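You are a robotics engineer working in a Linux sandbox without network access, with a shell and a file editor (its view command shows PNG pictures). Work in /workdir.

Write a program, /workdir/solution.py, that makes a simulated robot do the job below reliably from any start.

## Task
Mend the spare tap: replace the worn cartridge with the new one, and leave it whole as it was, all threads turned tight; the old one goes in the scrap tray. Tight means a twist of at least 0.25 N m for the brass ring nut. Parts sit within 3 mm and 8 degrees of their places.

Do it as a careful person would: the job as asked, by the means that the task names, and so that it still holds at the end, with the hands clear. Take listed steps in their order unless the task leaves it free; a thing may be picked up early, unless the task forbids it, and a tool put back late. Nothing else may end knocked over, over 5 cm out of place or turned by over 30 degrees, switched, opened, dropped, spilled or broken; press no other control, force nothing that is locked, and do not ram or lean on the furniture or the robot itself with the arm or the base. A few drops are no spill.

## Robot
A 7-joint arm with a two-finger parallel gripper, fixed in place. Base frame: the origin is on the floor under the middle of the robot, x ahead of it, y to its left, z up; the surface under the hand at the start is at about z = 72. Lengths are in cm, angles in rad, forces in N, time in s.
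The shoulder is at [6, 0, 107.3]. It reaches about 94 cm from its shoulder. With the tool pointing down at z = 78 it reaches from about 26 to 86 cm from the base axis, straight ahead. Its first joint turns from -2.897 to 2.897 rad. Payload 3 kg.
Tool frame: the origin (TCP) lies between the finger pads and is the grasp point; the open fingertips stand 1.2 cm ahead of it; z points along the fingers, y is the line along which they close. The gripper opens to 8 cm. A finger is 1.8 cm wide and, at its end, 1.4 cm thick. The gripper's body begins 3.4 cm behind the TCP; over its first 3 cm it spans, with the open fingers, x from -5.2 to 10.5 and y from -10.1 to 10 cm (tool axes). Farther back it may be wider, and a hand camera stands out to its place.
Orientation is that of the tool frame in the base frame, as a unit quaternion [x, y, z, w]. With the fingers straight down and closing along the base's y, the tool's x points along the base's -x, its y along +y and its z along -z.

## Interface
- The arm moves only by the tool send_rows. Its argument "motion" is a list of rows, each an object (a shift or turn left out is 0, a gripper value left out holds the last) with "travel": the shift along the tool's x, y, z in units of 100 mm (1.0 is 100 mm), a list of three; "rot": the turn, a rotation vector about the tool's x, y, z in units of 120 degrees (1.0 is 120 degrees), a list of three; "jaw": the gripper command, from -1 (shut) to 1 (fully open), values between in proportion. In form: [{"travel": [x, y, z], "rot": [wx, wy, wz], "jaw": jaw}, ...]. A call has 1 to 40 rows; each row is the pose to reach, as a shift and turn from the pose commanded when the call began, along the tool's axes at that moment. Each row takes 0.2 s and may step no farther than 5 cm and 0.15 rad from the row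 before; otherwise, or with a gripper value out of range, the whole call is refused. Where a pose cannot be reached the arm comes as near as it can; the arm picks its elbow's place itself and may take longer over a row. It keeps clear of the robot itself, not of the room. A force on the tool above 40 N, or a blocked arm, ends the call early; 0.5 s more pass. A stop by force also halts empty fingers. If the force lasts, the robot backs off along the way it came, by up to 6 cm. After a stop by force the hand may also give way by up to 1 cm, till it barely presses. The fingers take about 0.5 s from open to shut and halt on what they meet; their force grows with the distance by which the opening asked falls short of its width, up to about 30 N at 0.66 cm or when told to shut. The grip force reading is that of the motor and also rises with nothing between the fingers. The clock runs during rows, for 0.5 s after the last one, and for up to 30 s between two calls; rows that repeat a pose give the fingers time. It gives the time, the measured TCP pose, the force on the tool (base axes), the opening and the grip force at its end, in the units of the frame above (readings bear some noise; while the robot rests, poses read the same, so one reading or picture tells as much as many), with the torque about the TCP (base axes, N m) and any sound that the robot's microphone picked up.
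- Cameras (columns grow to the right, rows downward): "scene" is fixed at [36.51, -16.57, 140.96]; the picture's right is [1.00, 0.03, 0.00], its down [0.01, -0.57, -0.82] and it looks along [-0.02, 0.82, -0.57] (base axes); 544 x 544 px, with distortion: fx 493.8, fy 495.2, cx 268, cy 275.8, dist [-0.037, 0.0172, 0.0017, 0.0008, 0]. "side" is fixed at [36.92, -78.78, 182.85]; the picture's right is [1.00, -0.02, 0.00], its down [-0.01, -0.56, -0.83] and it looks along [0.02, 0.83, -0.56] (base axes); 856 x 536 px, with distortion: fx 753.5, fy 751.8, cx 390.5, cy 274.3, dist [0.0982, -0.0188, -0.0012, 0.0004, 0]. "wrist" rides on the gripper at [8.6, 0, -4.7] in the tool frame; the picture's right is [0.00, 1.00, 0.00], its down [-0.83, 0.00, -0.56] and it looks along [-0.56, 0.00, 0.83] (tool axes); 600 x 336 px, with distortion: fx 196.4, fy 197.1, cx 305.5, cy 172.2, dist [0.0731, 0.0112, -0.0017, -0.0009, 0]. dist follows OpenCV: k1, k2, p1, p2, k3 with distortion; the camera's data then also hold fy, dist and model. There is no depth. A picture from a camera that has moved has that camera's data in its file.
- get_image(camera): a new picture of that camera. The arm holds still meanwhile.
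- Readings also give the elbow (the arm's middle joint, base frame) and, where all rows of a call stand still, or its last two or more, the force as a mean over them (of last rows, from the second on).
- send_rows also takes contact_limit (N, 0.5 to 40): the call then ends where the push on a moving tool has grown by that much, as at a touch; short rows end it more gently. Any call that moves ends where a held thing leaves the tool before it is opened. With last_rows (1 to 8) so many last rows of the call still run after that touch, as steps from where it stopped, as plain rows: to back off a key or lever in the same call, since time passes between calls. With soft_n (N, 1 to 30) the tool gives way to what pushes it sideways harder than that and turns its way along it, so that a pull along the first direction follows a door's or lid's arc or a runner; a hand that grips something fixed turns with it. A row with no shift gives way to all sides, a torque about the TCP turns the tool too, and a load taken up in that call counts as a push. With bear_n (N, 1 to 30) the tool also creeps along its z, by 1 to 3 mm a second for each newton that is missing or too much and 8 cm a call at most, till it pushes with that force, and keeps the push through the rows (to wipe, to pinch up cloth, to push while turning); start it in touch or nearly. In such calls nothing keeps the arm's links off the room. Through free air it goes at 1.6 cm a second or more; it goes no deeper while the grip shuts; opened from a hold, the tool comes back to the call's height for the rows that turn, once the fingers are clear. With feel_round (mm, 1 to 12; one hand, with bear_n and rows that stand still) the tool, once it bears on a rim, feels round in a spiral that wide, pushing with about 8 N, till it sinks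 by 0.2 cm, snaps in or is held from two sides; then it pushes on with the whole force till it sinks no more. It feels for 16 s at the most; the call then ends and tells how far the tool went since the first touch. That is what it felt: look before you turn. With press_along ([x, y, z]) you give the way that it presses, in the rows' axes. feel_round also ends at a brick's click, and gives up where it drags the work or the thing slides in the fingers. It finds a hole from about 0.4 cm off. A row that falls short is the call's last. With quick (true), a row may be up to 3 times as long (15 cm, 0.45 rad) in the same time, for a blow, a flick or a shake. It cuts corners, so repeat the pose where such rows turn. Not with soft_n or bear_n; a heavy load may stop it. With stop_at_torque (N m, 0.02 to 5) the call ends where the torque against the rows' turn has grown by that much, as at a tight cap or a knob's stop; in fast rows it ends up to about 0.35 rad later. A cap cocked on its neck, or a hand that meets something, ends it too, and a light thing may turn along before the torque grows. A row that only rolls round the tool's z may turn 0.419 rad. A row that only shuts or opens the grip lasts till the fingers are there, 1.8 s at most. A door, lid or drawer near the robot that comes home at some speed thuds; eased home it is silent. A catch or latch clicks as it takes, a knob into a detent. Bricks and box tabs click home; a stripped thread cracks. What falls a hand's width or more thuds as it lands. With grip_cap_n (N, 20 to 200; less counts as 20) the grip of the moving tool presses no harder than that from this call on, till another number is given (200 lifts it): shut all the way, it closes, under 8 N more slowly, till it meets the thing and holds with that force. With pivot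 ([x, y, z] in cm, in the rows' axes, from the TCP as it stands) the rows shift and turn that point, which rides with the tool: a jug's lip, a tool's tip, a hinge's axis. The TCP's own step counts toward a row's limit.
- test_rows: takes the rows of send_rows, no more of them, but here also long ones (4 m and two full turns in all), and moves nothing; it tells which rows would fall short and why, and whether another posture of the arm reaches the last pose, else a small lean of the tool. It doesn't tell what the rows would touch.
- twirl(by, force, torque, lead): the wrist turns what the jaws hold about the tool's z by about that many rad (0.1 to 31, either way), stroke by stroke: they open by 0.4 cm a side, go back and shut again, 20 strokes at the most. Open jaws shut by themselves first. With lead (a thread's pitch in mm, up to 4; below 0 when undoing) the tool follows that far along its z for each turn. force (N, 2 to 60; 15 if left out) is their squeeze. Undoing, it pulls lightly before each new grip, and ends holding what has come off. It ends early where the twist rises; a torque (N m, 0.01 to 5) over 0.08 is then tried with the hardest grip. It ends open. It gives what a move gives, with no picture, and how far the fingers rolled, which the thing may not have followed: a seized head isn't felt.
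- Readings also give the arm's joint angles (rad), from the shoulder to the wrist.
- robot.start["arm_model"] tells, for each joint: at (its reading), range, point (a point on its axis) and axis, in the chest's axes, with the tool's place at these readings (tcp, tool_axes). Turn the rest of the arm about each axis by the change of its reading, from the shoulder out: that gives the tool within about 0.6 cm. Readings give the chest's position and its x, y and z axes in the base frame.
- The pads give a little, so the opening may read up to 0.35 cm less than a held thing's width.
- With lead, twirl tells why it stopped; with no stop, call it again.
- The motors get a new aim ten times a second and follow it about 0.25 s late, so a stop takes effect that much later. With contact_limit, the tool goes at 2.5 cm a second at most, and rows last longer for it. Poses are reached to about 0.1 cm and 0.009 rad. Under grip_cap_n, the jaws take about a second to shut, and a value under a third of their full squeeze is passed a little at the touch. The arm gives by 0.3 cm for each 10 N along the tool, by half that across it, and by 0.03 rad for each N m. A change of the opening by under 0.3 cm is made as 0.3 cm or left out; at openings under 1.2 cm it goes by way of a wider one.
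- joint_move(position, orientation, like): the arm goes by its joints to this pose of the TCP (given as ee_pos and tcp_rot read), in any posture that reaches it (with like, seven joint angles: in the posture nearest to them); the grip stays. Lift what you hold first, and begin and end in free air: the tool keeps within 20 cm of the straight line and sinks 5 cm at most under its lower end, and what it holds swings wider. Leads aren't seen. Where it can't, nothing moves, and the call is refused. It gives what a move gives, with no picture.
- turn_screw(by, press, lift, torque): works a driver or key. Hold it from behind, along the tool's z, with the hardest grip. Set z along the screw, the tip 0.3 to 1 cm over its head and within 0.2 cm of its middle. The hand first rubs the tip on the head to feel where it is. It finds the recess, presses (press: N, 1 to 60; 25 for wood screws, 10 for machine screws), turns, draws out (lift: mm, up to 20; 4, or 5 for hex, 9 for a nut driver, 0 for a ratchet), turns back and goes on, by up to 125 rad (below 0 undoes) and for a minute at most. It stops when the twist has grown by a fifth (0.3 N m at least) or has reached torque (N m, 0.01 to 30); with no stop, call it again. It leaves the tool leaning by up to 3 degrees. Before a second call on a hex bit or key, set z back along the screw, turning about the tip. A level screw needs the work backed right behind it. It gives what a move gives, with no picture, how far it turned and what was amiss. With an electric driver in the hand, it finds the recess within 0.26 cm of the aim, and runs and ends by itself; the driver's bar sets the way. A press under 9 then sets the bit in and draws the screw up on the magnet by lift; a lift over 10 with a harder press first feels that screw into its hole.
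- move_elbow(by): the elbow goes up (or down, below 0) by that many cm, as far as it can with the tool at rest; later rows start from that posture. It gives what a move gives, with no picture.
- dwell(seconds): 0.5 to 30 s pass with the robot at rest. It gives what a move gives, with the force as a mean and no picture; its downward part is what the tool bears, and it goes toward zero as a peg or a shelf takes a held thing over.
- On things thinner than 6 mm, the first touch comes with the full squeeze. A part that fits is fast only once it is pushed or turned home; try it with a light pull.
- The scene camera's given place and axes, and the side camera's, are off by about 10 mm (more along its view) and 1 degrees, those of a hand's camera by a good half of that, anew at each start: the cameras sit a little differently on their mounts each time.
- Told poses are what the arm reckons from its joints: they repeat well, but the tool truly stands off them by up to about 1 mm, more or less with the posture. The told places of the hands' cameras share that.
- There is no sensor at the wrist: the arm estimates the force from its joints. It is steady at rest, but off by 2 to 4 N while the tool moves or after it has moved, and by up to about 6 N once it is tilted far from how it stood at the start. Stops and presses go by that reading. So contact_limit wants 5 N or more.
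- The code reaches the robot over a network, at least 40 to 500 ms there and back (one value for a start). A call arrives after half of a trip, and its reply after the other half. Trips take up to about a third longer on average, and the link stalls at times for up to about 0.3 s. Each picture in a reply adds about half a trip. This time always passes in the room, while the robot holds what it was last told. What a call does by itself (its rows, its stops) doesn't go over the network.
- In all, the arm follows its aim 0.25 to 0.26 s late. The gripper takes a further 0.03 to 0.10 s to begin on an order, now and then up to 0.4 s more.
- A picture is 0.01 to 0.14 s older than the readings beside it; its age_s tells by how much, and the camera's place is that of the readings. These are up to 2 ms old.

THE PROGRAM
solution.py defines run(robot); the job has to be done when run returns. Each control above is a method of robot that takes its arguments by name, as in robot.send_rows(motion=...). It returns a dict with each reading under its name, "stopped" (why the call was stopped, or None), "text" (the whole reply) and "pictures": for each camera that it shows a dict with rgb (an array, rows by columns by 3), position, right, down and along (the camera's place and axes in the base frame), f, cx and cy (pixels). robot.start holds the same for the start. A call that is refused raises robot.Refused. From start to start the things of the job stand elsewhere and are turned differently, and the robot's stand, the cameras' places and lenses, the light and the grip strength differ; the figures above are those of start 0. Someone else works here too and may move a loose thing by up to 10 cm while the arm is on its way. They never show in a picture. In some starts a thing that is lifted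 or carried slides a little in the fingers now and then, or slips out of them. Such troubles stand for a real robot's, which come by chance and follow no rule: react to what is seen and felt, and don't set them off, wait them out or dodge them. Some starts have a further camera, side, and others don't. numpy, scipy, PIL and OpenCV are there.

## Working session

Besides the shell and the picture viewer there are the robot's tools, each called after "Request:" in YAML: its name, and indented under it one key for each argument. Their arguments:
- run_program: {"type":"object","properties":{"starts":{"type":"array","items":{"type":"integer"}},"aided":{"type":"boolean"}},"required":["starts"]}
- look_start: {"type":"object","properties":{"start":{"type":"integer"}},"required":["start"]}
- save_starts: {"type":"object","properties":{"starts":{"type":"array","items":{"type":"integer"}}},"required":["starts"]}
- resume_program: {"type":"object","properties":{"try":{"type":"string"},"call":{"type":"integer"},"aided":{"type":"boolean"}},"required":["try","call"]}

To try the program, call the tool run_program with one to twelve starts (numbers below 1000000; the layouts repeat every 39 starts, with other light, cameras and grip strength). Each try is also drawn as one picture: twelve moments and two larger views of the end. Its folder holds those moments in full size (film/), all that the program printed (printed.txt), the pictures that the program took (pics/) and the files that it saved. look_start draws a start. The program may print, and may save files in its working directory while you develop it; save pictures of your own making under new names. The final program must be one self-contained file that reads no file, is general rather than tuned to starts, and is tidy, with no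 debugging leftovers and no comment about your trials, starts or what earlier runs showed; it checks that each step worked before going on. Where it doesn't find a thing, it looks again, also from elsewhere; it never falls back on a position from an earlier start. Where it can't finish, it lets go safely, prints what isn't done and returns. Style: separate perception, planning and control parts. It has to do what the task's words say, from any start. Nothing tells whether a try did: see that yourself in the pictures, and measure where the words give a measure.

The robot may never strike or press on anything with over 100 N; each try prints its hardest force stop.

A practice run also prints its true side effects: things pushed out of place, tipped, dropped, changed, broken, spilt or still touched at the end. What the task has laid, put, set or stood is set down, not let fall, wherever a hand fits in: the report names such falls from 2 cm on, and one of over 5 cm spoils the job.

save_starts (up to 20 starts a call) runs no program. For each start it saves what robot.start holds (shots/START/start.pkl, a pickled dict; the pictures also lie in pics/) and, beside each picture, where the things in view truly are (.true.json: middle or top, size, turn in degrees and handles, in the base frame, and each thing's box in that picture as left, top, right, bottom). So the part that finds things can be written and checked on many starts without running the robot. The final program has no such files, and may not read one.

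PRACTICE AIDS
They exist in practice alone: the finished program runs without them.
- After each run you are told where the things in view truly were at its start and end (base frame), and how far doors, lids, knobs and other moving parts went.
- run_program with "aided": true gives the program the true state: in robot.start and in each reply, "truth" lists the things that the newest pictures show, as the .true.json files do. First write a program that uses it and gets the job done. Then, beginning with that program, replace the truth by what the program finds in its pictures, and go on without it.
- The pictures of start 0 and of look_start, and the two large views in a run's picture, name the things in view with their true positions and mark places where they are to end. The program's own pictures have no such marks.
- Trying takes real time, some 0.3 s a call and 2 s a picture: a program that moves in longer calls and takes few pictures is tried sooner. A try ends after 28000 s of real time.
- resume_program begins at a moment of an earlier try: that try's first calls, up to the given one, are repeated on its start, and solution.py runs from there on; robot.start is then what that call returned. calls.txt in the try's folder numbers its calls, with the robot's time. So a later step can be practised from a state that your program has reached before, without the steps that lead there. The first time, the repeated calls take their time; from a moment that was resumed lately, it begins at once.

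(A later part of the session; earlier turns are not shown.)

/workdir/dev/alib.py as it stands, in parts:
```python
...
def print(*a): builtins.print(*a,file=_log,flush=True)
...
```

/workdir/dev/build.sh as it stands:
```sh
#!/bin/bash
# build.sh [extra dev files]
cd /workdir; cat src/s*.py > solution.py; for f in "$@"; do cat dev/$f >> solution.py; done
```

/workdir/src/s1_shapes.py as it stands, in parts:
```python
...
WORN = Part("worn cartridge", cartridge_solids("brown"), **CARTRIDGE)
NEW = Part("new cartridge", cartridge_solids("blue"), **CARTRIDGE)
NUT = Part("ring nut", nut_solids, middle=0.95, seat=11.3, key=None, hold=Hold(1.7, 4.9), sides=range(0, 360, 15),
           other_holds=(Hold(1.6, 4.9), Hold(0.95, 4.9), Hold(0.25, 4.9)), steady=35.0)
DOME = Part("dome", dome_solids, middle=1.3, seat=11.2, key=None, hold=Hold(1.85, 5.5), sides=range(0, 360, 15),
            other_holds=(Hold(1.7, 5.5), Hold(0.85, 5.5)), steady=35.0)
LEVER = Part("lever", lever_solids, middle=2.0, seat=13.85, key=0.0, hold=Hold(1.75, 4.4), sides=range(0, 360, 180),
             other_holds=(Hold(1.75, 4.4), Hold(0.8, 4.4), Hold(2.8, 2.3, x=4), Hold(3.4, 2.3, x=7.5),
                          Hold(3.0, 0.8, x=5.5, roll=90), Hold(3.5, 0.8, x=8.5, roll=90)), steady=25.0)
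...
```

```bash
cd /workdir && cat dev/resume.py; sed -n '/^def find_part/,/^def find_again/p' src/s3*.py; ls src
```

```text
# ---- development: begin in the middle of a job ----
def _run(robot):
    job = Job(robot); cfg = eval(open('/workdir/dev/resume.cfg').read())
    if cfg.get('open'): job.arm.jaws(OPEN); job.withdraw()
    job.scout.scene = None
    mat = standing(np.r_[cfg['tap'], 72] + 2 * heading(-45), -45)
    views = job.scout.measure_bench(mat); sc = job.scene
    if cfg.get('true_block'): sc.bench.block = mat.shifted(UP)
    job.scout.wood = wood_colour(views[0], sc.bench.mat)
    sc.bare = list(sc.bench.mat.world(TABLE_SPOTS)) + list(sc.bench.mat.world(MAT_SPOTS))
    sc.stack = cfg['stack']; job.engaged = cfg.get('engaged', THREAD)
    for part, (u, v, z, yaw) in cfg['loose'].items(): sc.loose[part] = standing(sc.bench.tap.world([u, v, z]), yaw)
    sc.rib_seen = True
    for part, uv in cfg.get('locate', {}).items(): job.scout.locate(part, sc.bench.tap.world([*uv, 0]))
    for name, part in cfg['steps']:
        job.see_through(getattr(job, name), part); print('Done', name, part.name)
    job.stand_clear()
def find_part(part, views, bench, around, reach):
    """A part in any attitude; it is taken to stand upright unless the views speak against that."""
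    upright, fallen = (find(part, views, bench, around, reach) for find in (find_upright, find_fallen))
    if fallen.pose.tilt < 10 or upright.mark > fallen.mark - 0.08 * abs(fallen.mark):
        return upright
    return fallen


def find_again(part, view, bench, pose):
s0_head.py
s1_shapes.py
s2_see.py
s3_parts.py
s4_plan.py
s5_control.py
s6_job.py
```

```bash
cd /workdir && cat > dev/resume.cfg <<'E'
dict(open=True, true_block=False, tap=[54.8,60.5], stack=[WORN,NUT,DOME], loose={NEW:(-14.9,-4.1,0,-95)}, locate={LEVER:(0,0)}, steps=[('set_aside',LEVER)])
E
dev/build.sh proxy.py resume.py; cat src/s3_parts.py
```

```text
class Bench:
    """Where the mat, the tap's block and the tray stand."""

    def __init__(self, mat, block, tray):
        self.mat, self.block, self.tray = mat, block, tray

    @property
    def tap(self):
        return Pose(self.block.world(TAP_ON_BLOCK), self.block.R)

    def within(self, points, margin=0.0):
        """Whether points lie over the stretch of table in front of the leaflet, by this margin."""
        return (np.abs(self.mat.local(points)[..., :2] - WORK_MIDDLE) < WORK_HALF - margin).all(-1)

    def ground(self, points, margin=0.0):
        """Height of what lies under the points, with every step widened by `margin`."""
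        height = np.where(MAT.inset(self.mat.local(points)) > -margin, MAT_Z, TABLE_Z)
        in_tray = TRAY.inset(self.tray.local(points))
        height = np.where(in_tray > -margin, MAT_Z + TRAY.height, height)
        height = np.where(in_tray > TRAY_WALL + margin, TRAY_FLOOR_Z, height)
        return np.where(BLOCK.inset(self.block.local(points)) > -margin, BLOCK_TOP_Z, height)


@dataclass
class Sighting:
    """A part's pose as fitted to views, with its mark and the area of it that they bear out."""

    part: Part
    pose: Pose
    mark: float
    support: float

    @property
    def credible(self):
        return self.support > (0.3 if blends_in(self.part, self.pose) else 1.5)


def blends_in(part, pose):
    """The worn cartridge has the colour of the block; on it, little but its stem stands out."""
    return part is WORN and pose.world(part.centre)[2] > BLOCK_TOP_Z


def covered(view, solids):
    """Mask of the pixels that these convex clouds of points cover."""
    mask = np.zeros(view.redness.shape, np.uint8)
    for points in solids:
        points = points[view.pose.local(points)[:, 2] > 1.0]
        if len(points) > 2:
            cv2.fillConvexPoly(mask, cv2.convexHull(np.rint(view.project(points)).astype(np.int32)), 1)
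    return cv2.dilate(mask, np.ones((3, 3))) > 0


def wood_colour(view, mat):
    """Redness and blueness of the table in front of the mat."""
    pixels = view.project(mat.world(lattice(span(24, 2), [-14, -16, -18], [0])))
    return np.median(lookup(np.dstack([view.redness, view.blueness]), pixels[view.shows(pixels)]), 0)


def is_bare(views, wood, spot):
    """Whether some view shows nothing but table round this spot."""
    for view in views:
        pixels = view.project(spot + lattice(span(4, 1), span(4, 1), [0]))
        colours = lookup(np.dstack([view.redness, view.blueness]), pixels)
        if view.shows(pixels).all() and (np.abs(colours - wood).max(1) < 0.12).mean() > 0.95:
            return True
    return False


def grade_colours(view, wood, bench, fixtures, others):
    """Notes in the view how well each pixel fits each material, from -1 to 1.

    Colours are taken relative to `wood`, that of the table. The `fixtures` and the `others` among
    the parts are masked wherever they could be mistaken for a material.
    """
    cm = view.focal[0] / (view.pose.p[2] - TABLE_Z)
    red, blue = view.redness - wood[0], view.blueness - wood[1]
    lit = soft(view.rgb[..., 1] - 22, 8)
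    grey = soft(blue - 0.1, 0.04) * soft(0.42 - blue, 0.08) * soft(red + 0.27, 0.05) * soft(0.06 - red, 0.05)
    wide = cv2.morphologyEx((grey > 0.3).astype(np.uint8), cv2.MORPH_OPEN, np.ones(disc(6 * cm).shape))
    grey = grey * (1 - cv2.dilate(wide, disc(cm)))
    scale = soft(-red - 0.05, 0.02) * soft(red + 0.2, 0.05) * soft(0.17 - blue, 0.04)
    brown = soft(red - 0.05, 0.03) * soft(0.35 - red, 0.05) * soft(blue + 0.3, 0.05)
    brown = np.where(covered(view, [bench.block.world(BLOCK.corners())]), 0.5, brown)
    brown = cv2.medianBlur(np.maximum(brown, scale).astype(np.float32), 3)
    brown = cv2.morphologyEx(brown, cv2.MORPH_CLOSE, disc(0.7 * cm))
    grades = {"chrome": (2 * grey - 1) * lit, "white": 2 * grey * lit - 1, "brown": 2 * brown - 1,
              "brass": 2 * soft(-blue - 0.28, 0.08) - 1, "blue": 2 * soft(blue - 0.42, 0.12) - 1}
    fixed, loose = covered(view, fixtures + view.fingers), covered(view, others)
    masks = {"blue": False, "brass": fixed | (loose & (grades["brass"] < 0))}
    view.grades = {name: np.where(masks.get(name, fixed | loose), -0.2, grade).astype(np.float32)
                   for name, grade in grades.items()}


def agreement(skin, views, places, turns):
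    """For many poses: the area of a part whose colour the views bear out, and its area in sight.

    Chrome counts only where it mirrors what is above it; elsewhere it looks like the table.
    """
    points, normals, turns = (a.astype(np.float32) for a in (skin.points, skin.normals, turns))
    world = points @ turns.transpose(0, 2, 1) + places[:, None].astype(np.float32)
    open_upwards = turns[:, 2, 2:] < 0
    support = area = 0.0
    for view in views:
        eye = np.einsum("nij,ni->nj", turns, view.pose.p - places).astype(np.float32)
        sight = unit(eye[:, None] - points)
        facing = np.einsum("nki,ki->nk", sight, normals)
        weight = np.maximum(facing, 0) * skin.clear(sight) * skin.weight * (~skin.inner | open_upwards)
        if "chrome" in skin.materials:
            mirrored = 2 * facing * (turns[:, 2] @ normals.T) - np.einsum("nki,ni->nk", sight, turns[:, 2])
            weight = weight * soft(mirrored + 2 * skin.inner, 0.2)
        pixels = view.project(world)
        for index, name in enumerate(skin.materials):
            made_of = skin.material == index
            support = support + (weight[:, made_of] * lookup(view.grades[name], pixels[:, made_of])).sum(1)
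        area = area + weight.sum(1)
    return support / len(views), area / len(views)


def settle(skin, bench, places, turns):
    """The places, raised or lowered till the part rests on what is under it."""
    world = skin.points @ turns.transpose(0, 2, 1) + places[:, None]
    return places + UP * (bench.ground(world, -0.4) - world[..., 2]).max(1)[:, None]


def climb(rate, middles, turns, shift, twist, rounds, brood=24):
    """Improves each of some poses by trying ever smaller random changes; the best comes first."""
    dice = np.random.default_rng(0)
    each = np.arange(len(middles))
    for scale in np.geomspace(1, 0.12, rounds):
        change = dice.normal(size=(len(each), brood, 6)) * scale * np.r_[shift, np.radians(twist)]
        change *= dice.random(change.shape) < 0.6
        change[:, 0] = 0
        moved = middles[:, None] + change[..., :3]
        twists = Rotation.from_rotvec(change[..., 3:].reshape(-1, 3)).as_matrix()
        turned = twists.reshape(-1, brood, 3, 3) @ turns[:, None]
        marks = rate(moved.reshape(-1, 3), turned.reshape(-1, 3, 3)).reshape(-1, brood)
        pick = marks.argmax(1)
        middles, turns, marks = moved[each, pick], turned[each, pick], marks[each, pick]
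    order = np.argsort(-marks)
    return middles[order], turns[order]


def spots(part, views, bench, around, reach, count):
    """The likeliest places for the middle of a part, from where the views show its colour."""
    steps = span(reach, 0.5)
    cells = lattice(steps, steps, [0.0]) + at_height(around, 0)
    cells[:, 2] = bench.ground(cells) + 2.2
    plan = np.mean([lookup(v.grades[part.fine.materials[0]], v.project(cells)) for v in views], 0)
    plan = np.where(bench.within(cells), plan, -1.0).reshape(len(steps), -1)
    plan = cv2.filter2D(plan, -1, disc(9) / disc(9).sum(), borderType=cv2.BORDER_CONSTANT).ravel()
    found = []
    for _ in range(count):
        found.append(cells[plan.argmax()])
        plan[np.linalg.norm(cells[:, :2] - found[-1][:2], axis=1) < 3.0] = -np.inf
    return np.array(found)


def fit_pose(part, views, bench, middles, turns, twist):
    """The resting pose that the views bear out best, starting from the given ones.

    A dome looks much the same from both ends, so it pays for surface that isn't borne out.
    """
    def places(skin, middles, turns):
        return settle(skin, bench, middles - turns @ part.centre, turns)

    def rater(skin):
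        def rate(middles, turns):
            support, area = agreement(skin, views, places(skin, middles, turns), turns)
            return support - area / 3 if part is DOME else support
        return rate

    rough, exact = rater(part.coarse), rater(part.fine)
    marks = np.concatenate([rough(middles[i:i + 500], turns[i:i + 500]) for i in range(0, len(turns), 500)])
    chosen = []
    for i in np.argsort(-marks):
        apart = np.linalg.norm(middles[chosen] - middles[i], axis=1)
        apart += 4 * np.linalg.norm(turns[chosen] - turns[i], axis=(1, 2))
        if len(chosen) < 12 and (apart > 2.5).all():
            chosen.append(i)
    middles, turns = climb(rough, middles[chosen], turns[chosen], [0.8, 0.8, 0], twist, 12)
    middles, turns = climb(exact, middles[:2], turns[:2], [0.15, 0.15, 0], np.divide(twist, 4), 8)
    place = places(part.fine, middles[:1], turns[:1])
    support = agreement(part.fine, views, place, turns[:1])[0]
    return Sighting(part, Pose(place[0], turns[0]), exact(middles[:1], turns[:1])[0], support[0])


def find_among(part, views, bench, middles, turns, twist):
    """Fits a part, starting from every one of these middles with every one of these turns."""
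    return fit_pose(part, views, bench, np.repeat(middles, len(turns), 0), np.tile(turns, (len(middles), 1, 1)), twist)


def find_upright(part, views, bench, around, reach):
    yaws = turn(UP, np.arange(0, 360, 15.0) if part.keyed else [0.0])
    return find_among(part, views, bench, spots(part, views, bench, around, reach, 4), yaws, [0, 0, 12 * part.keyed])


def find_fallen(part, views, bench, around, reach):
    leans = [(azimuth, tilt) for tilt in np.arange(0, 181, 22.5)
             for azimuth in np.linspace(0, 360, 1 + int(15 * np.sin(np.radians(tilt))), endpoint=False)]
    rolls = np.arange(0, 360, 20.0 if part is LEVER else 60.0) if part.keyed else [0.0]
    turns = Rotation.from_euler("ZYZ", [(*lean, roll) for lean in leans for roll in rolls], degrees=True)
    return find_among(part, views, bench, spots(part, views, bench, around, reach, 3), turns.as_matrix(), [14, 14, 14])


def find_part(part, views, bench, around, reach):
    """A part in any attitude; it is taken to stand upright unless the views speak against that."""
    upright, fallen = (find(part, views, bench, around, reach) for find in (find_upright, find_fallen))
    if fallen.pose.tilt < 10 or upright.mark > fallen.mark - 0.08 * abs(fallen.mark):
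        return upright
    return fallen


def find_again(part, view, bench, pose):
    """A part near the pose that it is thought to have."""
    return fit_pose(part, [view], bench, pose.world([part.centre]), pose.R[None], [0, 0, 6 * (part is LEVER)])


def find_rib(views, foot):
    """Azimuth of the pale rib on the upright blue cartridge, or None if no view shows it."""
    azimuths = np.arange(0, 360, 2.0)
    out = turn(UP, azimuths)[:, :, 0]
    points = foot + 1.9 * out[:, None] + np.outer(np.linspace(0.7, 2.9, 8), UP)
    pale = weight = 0.0
    for view in views:
        pixels = view.project(points)
        colour = lookup(view.rgb, pixels)
        bright = np.log(colour[..., 0] + 6).mean(1)
        facing = np.maximum(out @ unit(view.pose.p - foot - 2 * UP) - 0.1, 0) * view.shows(pixels).all(1)
        pale = pale + facing * (bright - np.maximum(np.roll(bright, 10), np.roll(bright, -10)))
        weight = weight + facing
    pale = gaussian_filter1d(pale / (weight + 0.05), 1.5, mode="wrap")
    return azimuths[pale.argmax()] if pale.max() > 0.33 else None
```

Request:
resume_program:
  try: "094_start252"
  call: 22
  aided: true

```text
start 252: the program crashed; ended at 777 s after 221 calls; force stops 0; side effects: none; picture: runs/096_start252/film.png
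truly, at the start (base frame, cm): new cartridge middle [41.4, 68.1, 76.5], turned -5.0 degrees; chrome dome middle [54.8, 60.5, 85.5], turned -45.0 degrees; chrome lever middle [57.7, 57.6, 89.0], turned -45.0 degrees; scrap tray top [65.8, 41.0, 73.4], turned -45.0 degrees
truly, at the end (base frame, cm): new cartridge middle [41.4, 68.1, 76.5], turned -5.0 degrees; chrome dome middle [54.8, 60.5, 85.5], turned -45.0 degrees; chrome lever middle [78.6, 50.8, 74.4], turned -132.0 degrees; worn cartridge middle [54.7, 60.4, 85.7], turned -45.0 degrees; scrap tray top [65.8, 41.0, 73.4], turned -45.0 degrees; scrap tray middle [65.8, 41.0, 74.1], turned -45.0 degrees
Traceback (most recent call last):
  File "solution.py", line 1414, in see_through
    if step(part):
       ~~~~^^^^^^
  File "solution.py", line 1776, in wrapped
    try: out = inner(self, *a, **k)
               ~~~~~^^^^^^^^^^^^^^^
  File "solution.py", line 1446, in set_aside
    self.take_off(part)
    ~~~~~~~~~~~~~^^^^^^
  File "solution.py", line 1496, in take_off
    raise Lost(stance[:3], not_on_tap=True)
<run_path>.Lost: a part went astray

During handling of the above exception, another exception occurred:

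Traceback (most recent call last):
  File "solution.py", line 1806, in run
    try: _run(PX)
         ~~~~^^^^
  File "solution.py", line 1834, in _run
    job.see_through(getattr(job, name), part); print('Done', name, part.name)
    ~~~~~~~~~~~~~~~^^^^^^^^^^^^^^^^^^^^^^^^^^
  File "solution.py", line 1812, in _see_through
    try: return _st(self, *a)
                ~~~^^^^^^^^^^
  File "solution.py", line 1417, in see_through
    self.recover(part, lost)
    ~~~~~~~~~~~~^^^^^^^^^^^^
  File "solution.py", line 1430, in recover
    raise Trouble(f"the {part.name} could not be found")
<run_path>.Trouble: the lever could not be found
```

```bash
cd /workdir; f=$(find runs/096_start252 -name log.txt); cut -c1-190 $f | grep -v " pic " | head -70
```

```text
  1 t45 jaws<_run<run                n3 [51.96 57.7  95.51] [392   0   0] q3 39 q7 -145 F[-2 -1  1] w 7.99    
  2 t47 withdraw<_run<run            n5 [ 51.92  57.74 102.51] [392   0   0] q3 40 q7 -147 F[-1 -2  0] w 7.99    
  3 t53 travel<measure_bench<_run    n26 [  1.99  -8.05 104.98] [225   0   0] q3 17 q7 10 F[0 0 0] w 7.99    
  5 t55 travel<measure_bench<_run    n5 [-0.03 -7.98 95.  ] [225   0   0] q3 16 q7 13 F[-2  0  0] w 7.99    
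  7 t59 travel<measure_bench<_run    n16 [ -2.93  -0.01 100.96] [315   0   0] q3 28 q7 -74 F[-2  0  0] w 7.99    
  9 t64 travel<measure_bench<_run    n15 [ -0.03  -0.01 100.06] [225   0   0] q3 15 q7 11 F[-1 -1  0] w 7.99    
 11 t67 travel<measure_bench<_run    n14 [ -0.01   0.08 100.03] [135   0   0] q3 1 q7 96 F[-1  0  0] w 7.99    
 13 t70 travel<look_round<locate     n5 [ 0.02 -0.02 95.51] [151   0   0] q3 3 q7 81 F[-1 -1  0] w 7.99    
 15 t75 travel<look_round<locate     n19 [ 0.01 -0.03 95.48] [271   0   0] q3 21 q7 -33 F[-1  1  0] w 7.99    
 17 t80 travel<look_round<locate     n19 [-0.04  0.03 95.5 ] [391   0   0] q3 39 q7 -148 F[1 0 0] w 7.99    
      ## look_round support 2.5 tilt 140 5.7s
 19 t87 travel<look_round<locate     n3 [ 3.83  2.48 95.45] [388   0   0] q3 37 q7 -152 F[-2  1  0] w 7.99    
 21 t92 travel<look_round<locate     n19 [ 3.78  2.49 95.43] [268   0   0] q3 23 q7 -35 F[-2  0  0] w 7.99    
 23 t97 travel<look_round<locate     n19 [ 3.81  2.5  95.57] [148   0   0] q3 8 q7 82 F[-1 -1  1] w 7.99    
      ## look_round support 2.7 tilt 140 5.7s
      ## locate lever at [ 1.92  1.58 12.7 ] yaw -54 tilt 140 | err [ 1.26  1.4  -4.89] yaw -2 tilt 46 rib True 11.5s
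      ## clear_away [] False LOST? 0.0s
 25     test every row is in reach 
 26 t129 travel<nudge<stand_up        n6 [ 4.55 -1.44 92.77] [120   0   0] q3 9 q7 111 F[ 0  1 -1] w 7.99    
 27 t131 jaws<nudge<stand_up          n3 [ 4.55 -1.44 92.77] [120   0   0] q3 9 q7 111 F[ 0  1 -1] w 0.00    
 28 t132 nudge<stand_up<set_aside     n2 [ 4.55 -1.43 92.77] [120   0   0] q3 9 q7 111 F[ 0  1 -1] w 0.00    
 29 t134 feel<nudge<stand_up          n13 [ 4.65 -1.32 90.45] [120   0   0] q3 8 q7 111 F[0 0 0] w 0.00   stopped in row 6: the force on the tool changed by as much a 
      ## set_aside LOST [60.12 63.03 84.17]
 30 t136 withdraw<recover<see_through n5 [ 4.54 -1.46 97.48] [120   0   0] q3 8 q7 111 F[-1  0 -2] w 0.00    
 31 t138 jaws<withdraw<recover        n3 [ 4.55 -1.46 97.49] [120   0   0] q3 8 q7 111 F[-1  0 -2] w 7.99    
 32 t139 travel<look_round<locate     n6 [ 2.35  2.42 95.5 ] [150   0   0] q3 11 q7 83 F[-1  0  0] w 7.99    
 34 t144 travel<look_round<locate     n19 [ 2.34  2.44 95.47] [269   0   0] q3 23 q7 -34 F[-1  0 -1] w 7.99    
 36 t149 travel<look_round<locate     n19 [ 2.27  2.33 95.52] [389   0   0] q3 34 q7 -152 F[-1 -1  0] w 7.99    
      ## look_round support 3.0 tilt 142 7.2s
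      ## locate lever at [ 2.51  1.86 11.39] yaw -57 tilt 142 | err [ 2.13  0.57 -5.73] yaw -5 tilt 46 rib True 7.2s
      ## clear_away [] False LOST? 0.0s
 38     test every row is in reach 
 39 t184 travel<nudge<stand_up        n17 [ 4.63 -1.47 91.72] [285   0   0] q3 25 q7 -48 F[-1  0 -2] w 7.99    
 40 t185 jaws<nudge<stand_up          n3 [ 4.61 -1.46 91.75] [285   0   0] q3 25 q7 -48 F[-1  0 -1] w 0.00    
 41 t186 nudge<stand_up<set_aside     n2 [ 4.61 -1.44 91.85] [285   0   0] q3 25 q7 -48 F[ 0  0 -1] w 0.00    
 42 t188 feel<nudge<stand_up          n13 [ 4.62 -1.46 90.3 ] [285   0   0] q3 25 q7 -48 F[0 0 1] w 0.00   stopped in row 4: the force on the tool changed by as much a 
      ## set_aside LOST [61.34 61.89 82.81]
 43 t190 withdraw<recover<see_through n5 [ 4.59 -1.47 97.34] [285   0   0] q3 26 q7 -49 F[-2 -1  0] w 0.00    
 44 t191 jaws<withdraw<recover        n3 [ 4.61 -1.46 97.34] [285   0   0] q3 26 q7 -49 F[-2 -1  0] w 7.99    
 45 t196 travel<look_round<locate     n17 [ 3.83  2.53 95.55] [388   0   0] q3 34 q7 -152 F[-2 -1  1] w 7.99    
 47 t200 travel<look_round<locate     n19 [ 3.95  2.47 95.44] [268   0   0] q3 20 q7 -35 F[-1 -1  0] w 7.99    
 49 t205 travel<look_round<locate     n19 [ 3.85  2.56 95.54] [148   0   0] q3 6 q7 81 F[-1  0 -1] w 7.99    
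      ## look_round support 2.7 tilt 140 6.6s
      ## locate lever at [ 2.68  1.42 12.51] yaw -54 tilt 140 | err [ 1.78  0.61 -4.99] yaw -3 tilt 46 rib True 6.6s
      ## clear_away [] False LOST? 0.0s
 51     test every row is in reach 
 52 t241 travel<nudge<stand_up        n24 [ 4.65 -1.42 91.78] [300   0   0] q3 31 q7 -61 F[-3 -1  0] w 7.99    
 53 t243 jaws<nudge<stand_up          n3 [ 4.65 -1.42 91.78] [300   0   0] q3 31 q7 -61 F[-3 -1  0] w 0.00    
 54 t244 nudge<stand_up<set_aside     n2 [ 4.65 -1.42 91.78] [300   0   0] q3 31 q7 -61 F[-3 -1  0] w 0.00    
 55 t246 feel<nudge<stand_up          n13 [ 4.67 -1.39 90.42] [300   0   0] q3 31 q7 -61 F[-1 -2  1] w 0.00   stopped in row 4: the force on the tool changed by as much a 
      ## set_aside LOST [60.6  62.37 83.98]
 56 t247 withdraw<recover<see_through n5 [ 4.68 -1.37 97.42] [300   0   0] q3 32 q7 -62 F[ 0 -1  0] w 0.00    
 57 t249 jaws<withdraw<recover        n3 [ 4.69 -1.37 97.42] [300   0   0] q3 32 q7 -62 F[ 0 -1  0] w 7.99    
 58 t253 travel<look_round<locate     n15 [ 3.05  2.49 95.52] [389   0   0] q3 37 q7 -152 F[-1 -1 -1] w 7.99    
 60 t258 travel<look_round<locate     n19 [ 3.13  2.42 95.48] [269   0   0] q3 24 q7 -34 F[-2  1 -1] w 7.99    
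 62 t262 travel<look_round<locate     n19 [ 3.03  2.45 95.47] [149   0   0] q3 15 q7 83 F[-1  0  0] w 7.99    
      ## look_round support 3.3 tilt 141 6.4s
      ## locate lever at [ 2.58  1.52 12.29] yaw -52 tilt 141 | err [ 1.76  0.64 -5.14] yaw -1 tilt 46 rib True 6.4s
      ## clear_away [] False LOST? 0.0s
 64     test every row is in reach 
 65 t294 travel<nudge<stand_up        n10 [ 6.42 -3.81 90.69] [120  20   0] q3 21 q7 97 F[-2  0  1] w 7.99    
 66 t296 jaws<nudge<stand_up          n3 [ 6.41 -3.8  90.71] [120  20   0] q3 21 q7 97 F[-2  0  1] w 0.00    
 67 t297 nudge<stand_up<set_aside     n2 [ 6.41 -3.79 90.71] [120  20   0] q3 21 q7 97 F[-2  0  0] w 0.00    
 68 t301 feel<nudge<stand_up          n13 [ 4.39 -3.2  84.77] [120  20   0] q3 20 q7 98 F[-2 -2  0] w 0.00   stopped in row 13: the force on the tool changed by as much  
      ## set_aside LOST [62.32 63.48 83.73]
 69 t302 withdraw<recover<see_through n5 [ 6.7  -3.81 91.4 ] [120  20   0] q3 20 q7 97 F[-1  0  0] w 0.00    
 70 t304 jaws<withdraw<recover        n3 [ 6.7  -3.8  91.39] [120  20   0] q3 20 q7 97 F[-1  0  0] w 7.99    
 71 t307 travel<look_round<locate     n10 [ 3.57  2.48 95.48] [148   0   0] q3 13 q7 83 F[ 0 -1  0] w 7.99    
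 73 t312 travel<look_round<locate     n19 [ 3.6   2.47 95.5 ] [269   0   0] q3 25 q7 -35 F[0 0 0] w 7.99    
 75 t316 travel<look_round<locate     n19 [ 3.63  2.51 95.53] [388   0   0] q3 35 q7 -151 F[-2  0 -1] w 7.99    
```

```bash
cd /workdir && d=$(dirname $(find runs/096_start252 -name log.txt)); ls $d | head -12; python - <<E
import pickle,glob
f=sorted(glob.glob('$d/p005*.pkl'))[0]
t=pickle.load(open(f,'rb'))['truth']
print(t['chrome lever']); print(t['chrome dome']); print(t.get('worn cartridge'))
E
grep -n "LEVER\b" src/s1*.py | head; sed -n '/^class Hold/,/^def fingers/p' src/s1*.py; sed -n '/def close_on/,/def let_go/p' src/s5*.py; sed -n '/def feel/,/def jaws/p' src/s5*.py
```

```text
calls.txt
film
film.png
log.txt
p000_measure_bench.pkl
p000_measure_bench.png
p001_measure_bench.pkl
p001_measure_bench.png
p002_measure_bench.pkl
p002_measure_bench.png
p003_measure_bench.pkl
p003_measure_bench.png
{'name': 'chrome lever', 'centre': [58.3, 57.3, 87.0], 'size': [12.5, 4.4, 4.3], 'yaw': -52.0, 'tilt': 46, 'foot_top_z': [80.7, 93.2]}
{'name': 'chrome dome', 'centre': [54.8, 60.5, 85.5], 'size': [5.5, 5.5, 2.6], 'yaw': -45.0, 'tilt': 0, 'foot_top_z': [84.2, 86.8]}
{'name': 'worn cartridge', 'centre': [54.7, 60.4, 85.7], 'size': [3.5, 3.7, 6.9], 'yaw': -45.0, 'tilt': 0, 'foot_top_z': [82.2, 89.1]}
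182:LEVER = Part("lever", lever_solids, middle=2.0, seat=13.85, key=0.0, hold=Hold(1.75, 4.4), sides=range(0, 360, 180),
class Hold:
    """A place where the fingers can take a part, and its width there.

    They close across the part's z, or with a `roll` of 90 along it.
    """

    height: float
    width: float
    x: float = 0.0
    roll: float = 0.0

    def grip(self, axes):
        return Pose(np.array([self.x, 0.0, self.height]), turn([1, 0, 0], self.roll) @ axes)


@dataclass(eq=False)
class Part:
    """A part of the tap; its frame lies in the middle of its foot.

    `middle` is the height of its bulk, `seat` that of its foot over the tap's when it is home,
    and `key` the azimuth that it must have on the tap, if any. For fitting it is taken by `hold`,
    from one of its `sides`; `other_holds` serve to move it. Let go, it rights itself from a tilt
    of up to `steady`.
    """

    name: str
    solids: object
    middle: float
    seat: float
    key: object
    hold: Hold
    sides: range
    other_holds: tuple
    steady: float

    def __post_init__(self):
        self.coarse, self.fine = Skin(self.solids, 0.6), Skin(self.solids, 0.22)
        self.centre = self.middle * UP
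        self.radius = np.linalg.norm(self.fine.points - self.centre, axis=1).max()
        self.keyed = self.key is not None


CARTRIDGE = dict(middle=2.2, seat=9.2, key=-90.0, hold=Hold(6.35, 0.9), sides=range(0, 360, 90),
                 other_holds=(Hold(2.4, 3.5), Hold(5.2, 2.4), Hold(6.6, 1.05)), steady=12.0)
WORN = Part("worn cartridge", cartridge_solids("brown"), **CARTRIDGE)
NEW = Part("new cartridge", cartridge_solids("blue"), **CARTRIDGE)
NUT = Part("ring nut", nut_solids, middle=0.95, seat=11.3, key=None, hold=Hold(1.7, 4.9), sides=range(0, 360, 15),
           other_holds=(Hold(1.6, 4.9), Hold(0.95, 4.9), Hold(0.25, 4.9)), steady=35.0)
DOME = Part("dome", dome_solids, middle=1.3, seat=11.2, key=None, hold=Hold(1.85, 5.5), sides=range(0, 360, 15),
            other_holds=(Hold(1.7, 5.5), Hold(0.85, 5.5)), steady=35.0)
LEVER = Part("lever", lever_solids, middle=2.0, seat=13.85, key=0.0, hold=Hold(1.75, 4.4), sides=range(0, 360, 180),
             other_holds=(Hold(1.75, 4.4), Hold(0.8, 4.4), Hold(2.8, 2.3, x=4), Hold(3.4, 2.3, x=7.5),
                          Hold(3.0, 0.8, x=5.5, roll=90), Hold(3.5, 0.8, x=8.5, roll=90)), steady=25.0)


def block_of(low, high, step):
    """Points that fill a box."""
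    return lattice(*[np.linspace(a, b, int(np.ceil((b - a) / step)) + 1) for a, b in zip(low, high)])


def rod(start, end, radius):
    """Points that fill a level-ended rod."""
    disc = block_of([-radius, -radius, 0], [radius, radius, 0], 0.3)
    disc = disc[np.linalg.norm(disc, axis=1) <= radius]
    return (np.linspace(start, end, 30)[:, None] + disc).reshape(-1, 3)


def shell_of(box, step):
    """Points on the faces of a box, given by its lowest and highest corner."""
    points = block_of(*box, step)
    return points[(np.isclose(points, box[0]) | np.isclose(points, box[1])).any(1)]


FINGER_BOXES = np.array([[[-0.9, 0, -1.0], [0.9, 1.4, 1.2]], [[-1.1, 0.3, -3.4], [1.1, 2.8, -1.3]]])
PALM_BOXES = np.array([[[-3.2, -10.1, -9], [3.2, 10.1, -3.4]], [[3.2, -2, -11], [10.5, 2, -3.5]],
                       [[-5.25, -6, -9], [0, 6, -4.5]]])
FINGER = np.vstack([shell_of(box, 0.5) for box in FINGER_BOXES])
PALM = np.vstack([shell_of(box, 1.0) for box in PALM_BOXES] + [shell_of([[-5.2, -5.2, -28], [5.2, 5.2, -9]], 1.8)])


def fingers(opening):
    def close_on(self, *loads):
        """Shuts the fingers; tells whether they hold one of these, going by its width, or else opens them."""
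        before = self.opening
        self.jaws(0)
        self.load = next((load for load in loads if -0.4 < self.opening - load.width < 0.35), None)
        if self.load is None:
            self.jaws(min(before, OPEN))
        return self.load is not None

    def let_go(self, opening):
    def feel(self, stance, limit=6, pace=TOUCH_PACE):
        """Goes gently towards a stance; tells whether it got there without meeting anything."""
        return self.follow([stance], pace, contact_limit=limit)

    def straighten(self):
        """Brings the elbow and the wrist back in line between the shoulder and the tool, which stays where it is."""
        posture = np.radians([azimuth_of(self.pose.p - SHOULDER), 0, 0, 115, 0, 65, wrist_angle(stance_of(self.pose))])
        self.note(self.robot.joint_move(position=self.pose.p.tolist(), like=posture.tolist(),
                                        orientation=Rotation.from_matrix(self.pose.R).as_quat().tolist()))

    def jaws(self, opening):
```

```bash
cd /workdir && cat > dev/resume.cfg <<'E'
dict(open=True, true_block=False, tap=[54.8,60.5], stack=[WORN,NUT,DOME,LEVER], loose={NEW:(-14.9,-4.1,0,-95)}, steps=[('set_aside',LEVER)])
E
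cat dev/alib.py | head -40; cat dev/t41.py | head -40
```

```text
import numpy as np, cv2, pickle, builtins
_log=open('log.txt','w')
def print(*a): builtins.print(*a,file=_log,flush=True)
from scipy.spatial.transform import Rotation as Rot
np.set_printoptions(precision=2, suppress=True, linewidth=160)
Z=np.array([0,0,1.])
def unit(az): a=np.radians(az); return np.array([np.cos(a),np.sin(a),0])
def down(az):
    x=unit(az); return np.column_stack([x,np.cross(-Z,x),-Z])
def lean(az,th=0,roll=0): return down(az)@Rot.from_euler('YX',[th,roll],degrees=True).as_matrix()
class Lost(Exception): pass
class Arm:
    def __init__(s,robot):
        s.robot=robot; s.truth={}; s.n=0; s.held=None; s.take(robot.start,'start')
    def see(s,rep,tag):
        t=rep.get('truth') or []
        if isinstance(t,dict): t=t['things']
        for th in t:
            if 'top' in th: th=dict(th,name='floor')
            o=s.truth.get(th['name']); c=th.get('centre',th.get('top'))
            if o and th['name']!=s.held:
                d=np.array(c)-o.get('centre',o.get('top'))
                if np.linalg.norm(d)>0.35: print('   !! MOVED',th['name'],d,'yaw',o['yaw'],th['yaw'],'tilt',th.get('tilt'),'during',tag,'tcp',s.p)
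            s.truth[th['name']]=th
    def take(s,rep,tag=''):
        s.last=rep; s.p=np.array(rep['ee_pos'],float); s.R=Rot.from_quat(rep['tcp_rot']).as_matrix()
        az=np.degrees(np.arctan2(s.R[1,0],s.R[0,0])); mid=275-np.degrees(rep['joint angles'][6])
        s.az=az+360*round((mid-az)/360); s.w=rep['gripper_width']; s.F=np.array(rep['ft_force'])
        s.see(rep,tag)
        extra=[t for t in rep['text'].split('\n')[7:] if not t.startswith(('joint','elbow','chest','stopped','mean','grasp_f'))] if tag!='start' else ''
        h=''
        if not s.held: s.prev=None
        if s.held:
            t=s.truth[s.held]; cur=np.r_[(np.array(t['centre'])-s.p)@s.R,t['tilt']/12]
            if getattr(s,'prev',None) is not None and s.w<5.6 and np.abs(cur-s.prev).max()>0.22: print('   !! SLID',s.held,cur-s.prev,tag)
            s.prev=cur if rep['grasp_force']>10 else None
            h='held %s yaw %.0f tilt %d'%((np.array(t['centre'])-s.p)@s.R,(t['yaw']-s.az)%360,t['tilt'])
        print('%-9s t%.0f p%s az %.1f q7 %.2f el %.0f F%s Tz %.2f w %.2f g %.0f'%(tag,rep['time_s'],s.p,s.az,rep['joint angles'][6],rep['elbow'][2],s.F,rep['wrist_torque'][2],s.w,rep['grasp_force']),h,(rep.get('stopped') or '')[:50],extra or '')
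        return rep
    def go(s,*way,w=None,step=4.5,hold=0,tag='go',**kw):
exec(open('/workdir/dev/t36.py').read().split("for r in sys.argv")[0])
rows=[]
for r in sys.argv[1:]:
    L=open(r+'/log.txt').read().splitlines()
    if not any(re.search(r'## locate (ring nut|dome) at.*tilt (8\d|9\d) \|',l) for l in L): continue
    m=next(filter(None,(re.search(r'## survey tap \[(.*?)\] yaw (\S+)',l) for l in L)))
    T=standing(nums(m.group(1)),float(m.group(2))); block=Pose(T.world(-TAP_ON_BLOCK),T.R); mat=block.shifted(-UP)
    V=[view(r,re.search(r'pic (\S+)',l).group(1))[0] for l in L if 'pic p' in l and 'measure_bench' in l][-5:]
    (mat,block),mount=fit_slabs(V,[MAT,BLOCK],[mat,block],np.zeros(6),True)
    B=Bench(mat,block,mat@standing(TRAY_ON_MAT,0)); wood=wood_colour(V[0],mat); S=Scene(B); pics=[]; laid=None
    for l in L:
        if 'pic p' in l: pics.append(re.search(r'pic (\S+)',l).group(1))
        m=re.search(r'feel<land<(carry|shift).*\] \[ *(\d+) +(-?\d+) +-?\d+\] q3.*tilt (\d+)',l)
        if m: laid=(int(m.group(2)),int(m.group(3)),int(m.group(4)))
        if 'DROP' in l or 'left the tool' in l: laid=None
        m=re.search(r'## locate (ring nut|dome) at.*tilt (8\d|9\d) \|',l)
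        if m and laid and laid[1]>50 and 75<laid[2]<105:
            part=NUT if m.group(1)=='ring nut' else DOME
            W=[view(r,n,mount) for n in pics[-3:]]; t=W[-1][1]['truth']['brass ring nut' if part is NUT else 'chrome dome']; W=[w[0] for w in W]
            for v in W: grade_colours(v,wood,B,[c[::7] for c in S.fixtures()],[])
            s=find_part(part,W,B,np.array(t['centre']),6); az=azimuth_of(s.pose.R[:,2]); mid=s.pose.world(part.centre)
            f=fit_pose(part,W,B,mid[None],(s.pose.R@turn([1,0,0],180))[None],[3,3,3])
            good,bad=(s,f) if abs(wrap(az-laid[0]))<90 else (f,s)
            ag=lambda x:[round(float(y[0]),1) for y in agreement(part.fine,W,x.pose.p[None],x.pose.R[None])]
            print(r[9:],part.name,'laid',laid[0],'seen %.0f'%(az%360),'OK' if good is s else 'FLIP','good',ag(good),round(good.pose.tilt),'bad',ag(bad),round(bad.pose.tilt),flush=True)
            if len(rows)<2:
                rows.append(np.hstack([cv2.resize(cv2.getRectSubPix(np.ascontiguousarray(v.rgb[...,::-1]).astype(np.uint8),(80,80),tuple(map(float,v.project(mid[None])[0]))),(320,320)) for v in W]))
cv2.imwrite('v/a.png',np.vstack(rows))
```

Request:
resume_program:
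  try: "094_start252"
  call: 22
  aided: true

```text
start 252: the program crashed; ended at 146 s after 47 calls; force stops 0; side effects: tap handle is still touched; picture: runs/097_start252/film.png
truly, at the start (base frame, cm): new cartridge middle [41.4, 68.1, 76.5], turned -5.0 degrees; chrome dome middle [54.8, 60.5, 85.5], turned -45.0 degrees; chrome lever middle [57.7, 57.6, 89.0], turned -45.0 degrees; scrap tray top [65.8, 41.0, 73.4], turned -45.0 degrees
truly, at the end (base frame, cm): new cartridge middle [41.4, 68.1, 76.5], turned -5.0 degrees; brass ring nut middle [54.8, 60.5, 85.2], turned -45.0 degrees; chrome dome middle [54.8, 60.5, 85.5], turned -45.0 degrees; chrome lever middle [48.0, 51.8, 87.0], turned -63.0 degrees; worn cartridge middle [54.7, 60.4, 85.7], turned -45.0 degrees; scrap tray top [65.8, 41.0, 73.4], turned -45.0 degrees; spare tap middle [58.5, 56.7, 79.3], turned -45.0 degrees; green work board middle [56.2, 59.0, 72.5], turned -45.0 degrees; scrap tray middle [65.8, 41.0, 74.1], turned -45.0 degrees; tap leaflet middle [74.3, 80.8, 85.3], turned -49.0 degrees
The lever slipped out of the fingers.
Traceback (most recent call last):
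  File "solution.py", line 1806, in run
    try: _run(PX)
         ~~~~^^^^
  File "solution.py", line 1834, in _run
    job.see_through(getattr(job, name), part); print('Done', name, part.name)
    ~~~~~~~~~~~~~~~^^^^^^^^^^^^^^^^^^^^^^^^^^
  File "solution.py", line 1812, in _see_through
    try: return _st(self, *a)
                ~~~^^^^^^^^^^
  File "solution.py", line 1414, in see_through
    if step(part):
       ~~~~^^^^^^
  File "solution.py", line 1776, in wrapped
    try: out = inner(self, *a, **k)
               ~~~~~^^^^^^^^^^^^^^^
  File "solution.py", line 1449, in set_aside
    self.stand_up(part)
    ~~~~~~~~~~~~~^^^^^^
  File "solution.py", line 1569, in stand_up
    if self.carry(part, parking_spots(part, self.scene, middle), upright=True):
       ~~~~~~~~~~^^^^^^^^^^^^^^^^^^^^^^^^^^^^^^^^^^^^^^^^^^^^^^^^^^^^^^^^^^^^^
  File "solution.py", line 1590, in carry
    self.land(landing)
    ~~~~~~~~~^^^^^^^^^
  File "solution.py", line 1633, in land
    self.scout.travel(landing.stance)
    ~~~~~~~~~~~~~~~~~^^^^^^^^^^^^^^^^
  File "solution.py", line 1238, in travel
    self.cross(goal)
    ~~~~~~~~~~^^^^^^
  File "solution.py", line 1250, in cross
    arm.straighten()
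    ~~~~~~~~~~~~~~^^
  File "solution.py", line 1179, in straighten
    self.note(self.robot.joint_move(position=self.pose.p.tolist(), like=posture.tolist(),
              ~~~~~~~~~~~~~~~~~~~~~^^^^^^^^^^^^^^^^^^^^^^^^^^^^^^^^^^^^^^^^^^^^^^^^^^^^^^
  File "solution.py", line 1754, in call
    s.k += 1; rep = getattr(s.robot, name)(**kw); s.see(rep)
                    ~~~~~~~~~~~~~~~~~~~~~~^^^^^^
Refused: it found no way there; nothing moved
```

```bash
cd /workdir && cut -c1-230 runs/097_start252/log.txt | grep -v " pic " | sed -n 8,42p; sed -n '/^class Arm/,/^class Scout/p' src/s5*.py
```

```text
 13 t72 travel<measure_tap<take_off  n16 [-0.04 -0.   96.  ] [225   0   0] q3 14 q7 10 F[-1  0  0] w 7.99    
      ## measure_tap tap [54.66 60.44 73.  ] yaw -44.9 | err [-0.13  0.03] 0.1 0.2s
 15 t76 travel<take_off<set_aside    n15 [ 0.06  0.05 93.18] [315   0   0] q3 26 q7 -75 F[-2  0  0] w 7.99    
 16 t79 feel<take_off<set_aside      n7 [-0.02 -0.   88.6 ] [315   0   0] q3 28 q7 -74 F[-2  0  0] w 7.99    
 17 t81 jaws<close_on<take_off       n3 [-0.03  0.01 88.61] [315   0   0] q3 28 q7 -74 F[-2  0  0] w 4.40    
 18 t83 pull_free<take_off<set_aside n5 [-0.03 -0.03 89.46] [315   0   0] q3 28 q7 -74 F[-2  0 -2] w 4.40 off[ 0.86 -0.14  1.94] tilt 46   
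 19 t84 travel<land<put_down         n21 [-0.03 -3.38 93.4 ] [315   0   0] q3 30 q7 -72 F[-2  0  0] w 0.00 off[ 0.31  4.82 16.45] tilt 78  stopped in row 5: the held thing left the tool; the commande 
      ## set_aside LOST [52.25 58.07 93.4 ]
 20 t86 withdraw<recover<see_through n5 [  0.    -3.44 100.37] [315   0   0] q3 31 q7 -74 F[-1 -1 -1] w 0.00    
 21 t88 jaws<withdraw<recover        n3 [  0.    -3.44 100.38] [315   0   0] q3 31 q7 -74 F[-1 -1 -1] w 7.97    
 22 t91 travel<look_round<locate     n14 [ 0.04 -3.35 95.5 ] [392   0   0] q3 41 q7 -145 F[-3  0  1] w 7.97    
 24 t96 travel<look_round<locate     n19 [-0.05 -3.33 95.54] [271   0   0] q3 22 q7 -32 F[-1  0  1] w 7.97    
 26 t101 travel<look_round<locate     n19 [-0.07 -3.38 95.5 ] [152   0   0] q3 2 q7 81 F[0 0 1] w 7.97    
      ## look_round support 16.2 tilt 176 6.5s
 28 t109 travel<look_round<locate     n3 [-2.32 -8.85 95.49] [154   0   0] q3 3 q7 81 F[ 0 -1  0] w 7.97    
 30 t114 travel<look_round<locate     n19 [-2.3  -8.71 95.47] [274   0   0] q3 23 q7 -32 F[-1  1 -1] w 7.97    
 32 t118 travel<look_round<locate     n19 [-2.41 -8.82 95.57] [394   0   0] q3 43 q7 -144 F[-2  0 -1] w 7.97    
      ## look_round support 25.4 tilt 176 6.5s
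      ## locate lever at [-2.53 -8.91  3.5 ] yaw -73 tilt 176 | err [-0.16  0.2   0.03] yaw 0 tilt 175 rib True 13.0s
 34     test every row is in reach 
 35     test would fall short: row 16 row 16: joint 6 at its end (1 is at the shoulder);
 36     test every row is in reach 
 37 t132 travel<pick<carry            n19 [ -2.46 -15.08  78.94] [414  62  -8] q3 30 q7 -32 F[-3  2  2] w 7.97    
 38 t133 jaws<pick<carry              n3 [ -2.45 -15.09  78.95] [414  62  -8] q3 30 q7 -32 F[-3  2  2] w 7.45    
 39 t134 pick<carry<stand_up          n2 [ -2.4  -14.97  79.05] [414  62  -8] q3 30 q7 -33 F[-3  2  0] w 7.45    
      ## find_again support 21.8 moved [0.13 0.01 0.  ]
      ## confirm lever at [-2.53 -8.91  3.5 ] yaw -73 tilt 176 | err [-0.16  0.2   0.03] yaw 0 tilt 175 0.3s
 41 t136 pick<carry<stand_up          n2 [ -2.49 -13.7   78.3 ] [414  62  -8] q3 29 q7 -33 F[-3  3  0] w 7.45    
      ## find_again support 18.8 moved [0.18 0.   0.  ]
      ## confirm lever at [-2.53 -8.91  3.5 ] yaw -73 tilt 176 | err [-0.16  0.2   0.03] yaw 0 tilt 175 0.3s
 43 t139 feel<pick<carry              n11 [-2.52 -8.97 75.68] [414  61  -8] q3 20 q7 -29 F[-2  3  1] w 7.45    
 44 t141 jaws<close_on<pick           n3 [-2.5  -8.95 75.72] [415  61  -8] q3 20 q7 -29 F[-2  3  1] w 4.37    
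 45 t144 travel<land<carry            n35 [-2.5  -8.89 83.94] [415  28  -4] q3 -35 q7 -28 F[-2  1 -2] w 4.37 off[-0.05  0.07  0.05] tilt 146   ['out of reach, approached as far as the arm can: row 10 (row 10: joint 6 at its end (1
 46 t146 travel<land<carry            n3 [-2.49 -8.92 86.92] [415  28  -4] q3 -20 q7 -11 F[-3  0 -3] w 4.37 off[-0.01  0.06  0.04] tilt 146   
Traceback (most recent call last):
class Arm:
    """The robot's controls and its latest readings."""

    def __init__(self, robot):
        self.robot, self.load, self.sounds = robot, None, []
        self.note(robot.start)

    def note(self, reply):
        self.pose = Pose(np.array(reply["ee_pos"], float), Rotation.from_quat(reply["tcp_rot"]).as_matrix())
        swing, flip, self.wrist = np.degrees(reply["joint angles"])[[2, 4, 6]]
        self.contorted = abs(swing) > 70 or abs(flip) > 150
        self.stance = stance_of(self.pose, self.wrist)
        self.opening, self.force = reply["gripper_width"], np.array(reply["ft_force"], float)
        self.twist = reply["wrist_torque"][2]
        self.sounds += [line for line in reply.get("text", "").splitlines() if line.startswith("heard")]
        if self.load and self.opening < 0.3:
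            print(f"The {self.load.part.name} slipped out of the fingers.")
            self.load = None
            raise Lost(self.pose.p)
        return reply

    def heard(self, sound):
        return any(sound in line for line in self.sounds)

    def send(self, rows, **options):
        return self.note(self.robot.send_rows(motion=rows, **options))

    def rows(self, stances):
        """Rows that lead through the stances; their turn runs on past half a turn."""
        rows, turned = [], np.zeros(3)
        for stance in stances:
            step = self.pose.inverse() @ frame_of(stance)
            short = Rotation.from_matrix(step.R).as_rotvec(degrees=True)
            turned = short - 360 * unit(short) if np.linalg.norm(short - turned) > 180 else short
            rows.append({"travel": (step.p / 10).tolist(), "rot": (turned / 120).tolist()})
        return rows

    def can_follow(self, stances):
        rows = self.rows(spaced([self.stance, *stances], 3.0, 12.0, most=40)[1:])
        try:
            return "fall short" not in self.robot.test_rows(motion=rows)["text"]
        except self.robot.Refused:
            return False

    def follow(self, stances, pace, **options):
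        """Goes through the stances at `pace` cm a row; tells whether it was not stopped on the way."""
        steps = spaced([self.stance, *stances], pace, 7.0)[1:]
        for batch in np.array_split(steps, 1 + len(steps) // 39):
            if self.send(self.rows([*batch, batch[-1]]), **options)["stopped"]:
                return False
            if np.linalg.norm(self.pose.p - batch[-1][:3]) > 1.5:
                return False
        return True

    def feel(self, stance, limit=6, pace=TOUCH_PACE):
        """Goes gently towards a stance; tells whether it got there without meeting anything."""
        return self.follow([stance], pace, contact_limit=limit)

    def straighten(self):
        """Brings the elbow and the wrist back in line between the shoulder and the tool, which stays where it is."""
        posture = np.radians([azimuth_of(self.pose.p - SHOULDER), 0, 0, 115, 0, 65, wrist_angle(stance_of(self.pose))])
        self.note(self.robot.joint_move(position=self.pose.p.tolist(), like=posture.tolist(),
                                        orientation=Rotation.from_matrix(self.pose.R).as_quat().tolist()))

    def jaws(self, opening):
        """Sets the fingers; a stop by force may halt them, so then they are told again."""
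        rows = [{"jaw": opening / 4 - 1}] * 3
        if self.send(rows)["stopped"]:
            self.send(rows)

    def close_on(self, *loads):
        """Shuts the fingers; tells whether they hold one of these, going by its width, or else opens them."""
        before = self.opening
        self.jaws(0)
        self.load = next((load for load in loads if -0.4 < self.opening - load.width < 0.35), None)
        if self.load is None:
            self.jaws(min(before, OPEN))
        return self.load is not None

    def let_go(self, opening):
        """Takes the push off the tool, then opens."""
        self.load = None
        if self.force[2] > 8:
            self.follow([raised(self.stance, 0.02 * self.force[2])], TOUCH_PACE)
        self.jaws(opening)

    def roll(self, angle, lead, step, **options):
        """Turns the downward tool about the vertical, following a thread of this lead; tells how far it turned."""
        before = self.stance[3]
        angles = np.linspace(0, angle, int(np.ceil(abs(angle) / step - 1e-6)) + 1)[1:] if abs(angle) > 0.1 else [0.0]
        self.send([{"travel": [0, 0, -lead * each / 3600], "rot": [0, 0, -each / 120]} for each in angles], **options)
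        return self.stance[3] - before

    def inch_round(self):
        """Screws the tool down by a small step; gives the torque after it."""
        self.roll(-2, THREAD_LEAD, 2)
        return self.twist

    def twirl(self, angle):
        """Screws the nut down with a light grip, till it resists; tells how far the fingers turned."""
        reply = self.note(self.robot.twirl(by=float(np.radians(angle)), force=15, lead=10 * THREAD_LEAD))
        return abs(np.degrees(float(reply.get("fingers rolled", np.radians(angle)))))

    def picture(self, camera="wrist"):
        return self.robot.get_image(camera=camera)["pictures"][camera]


class Scout:
```

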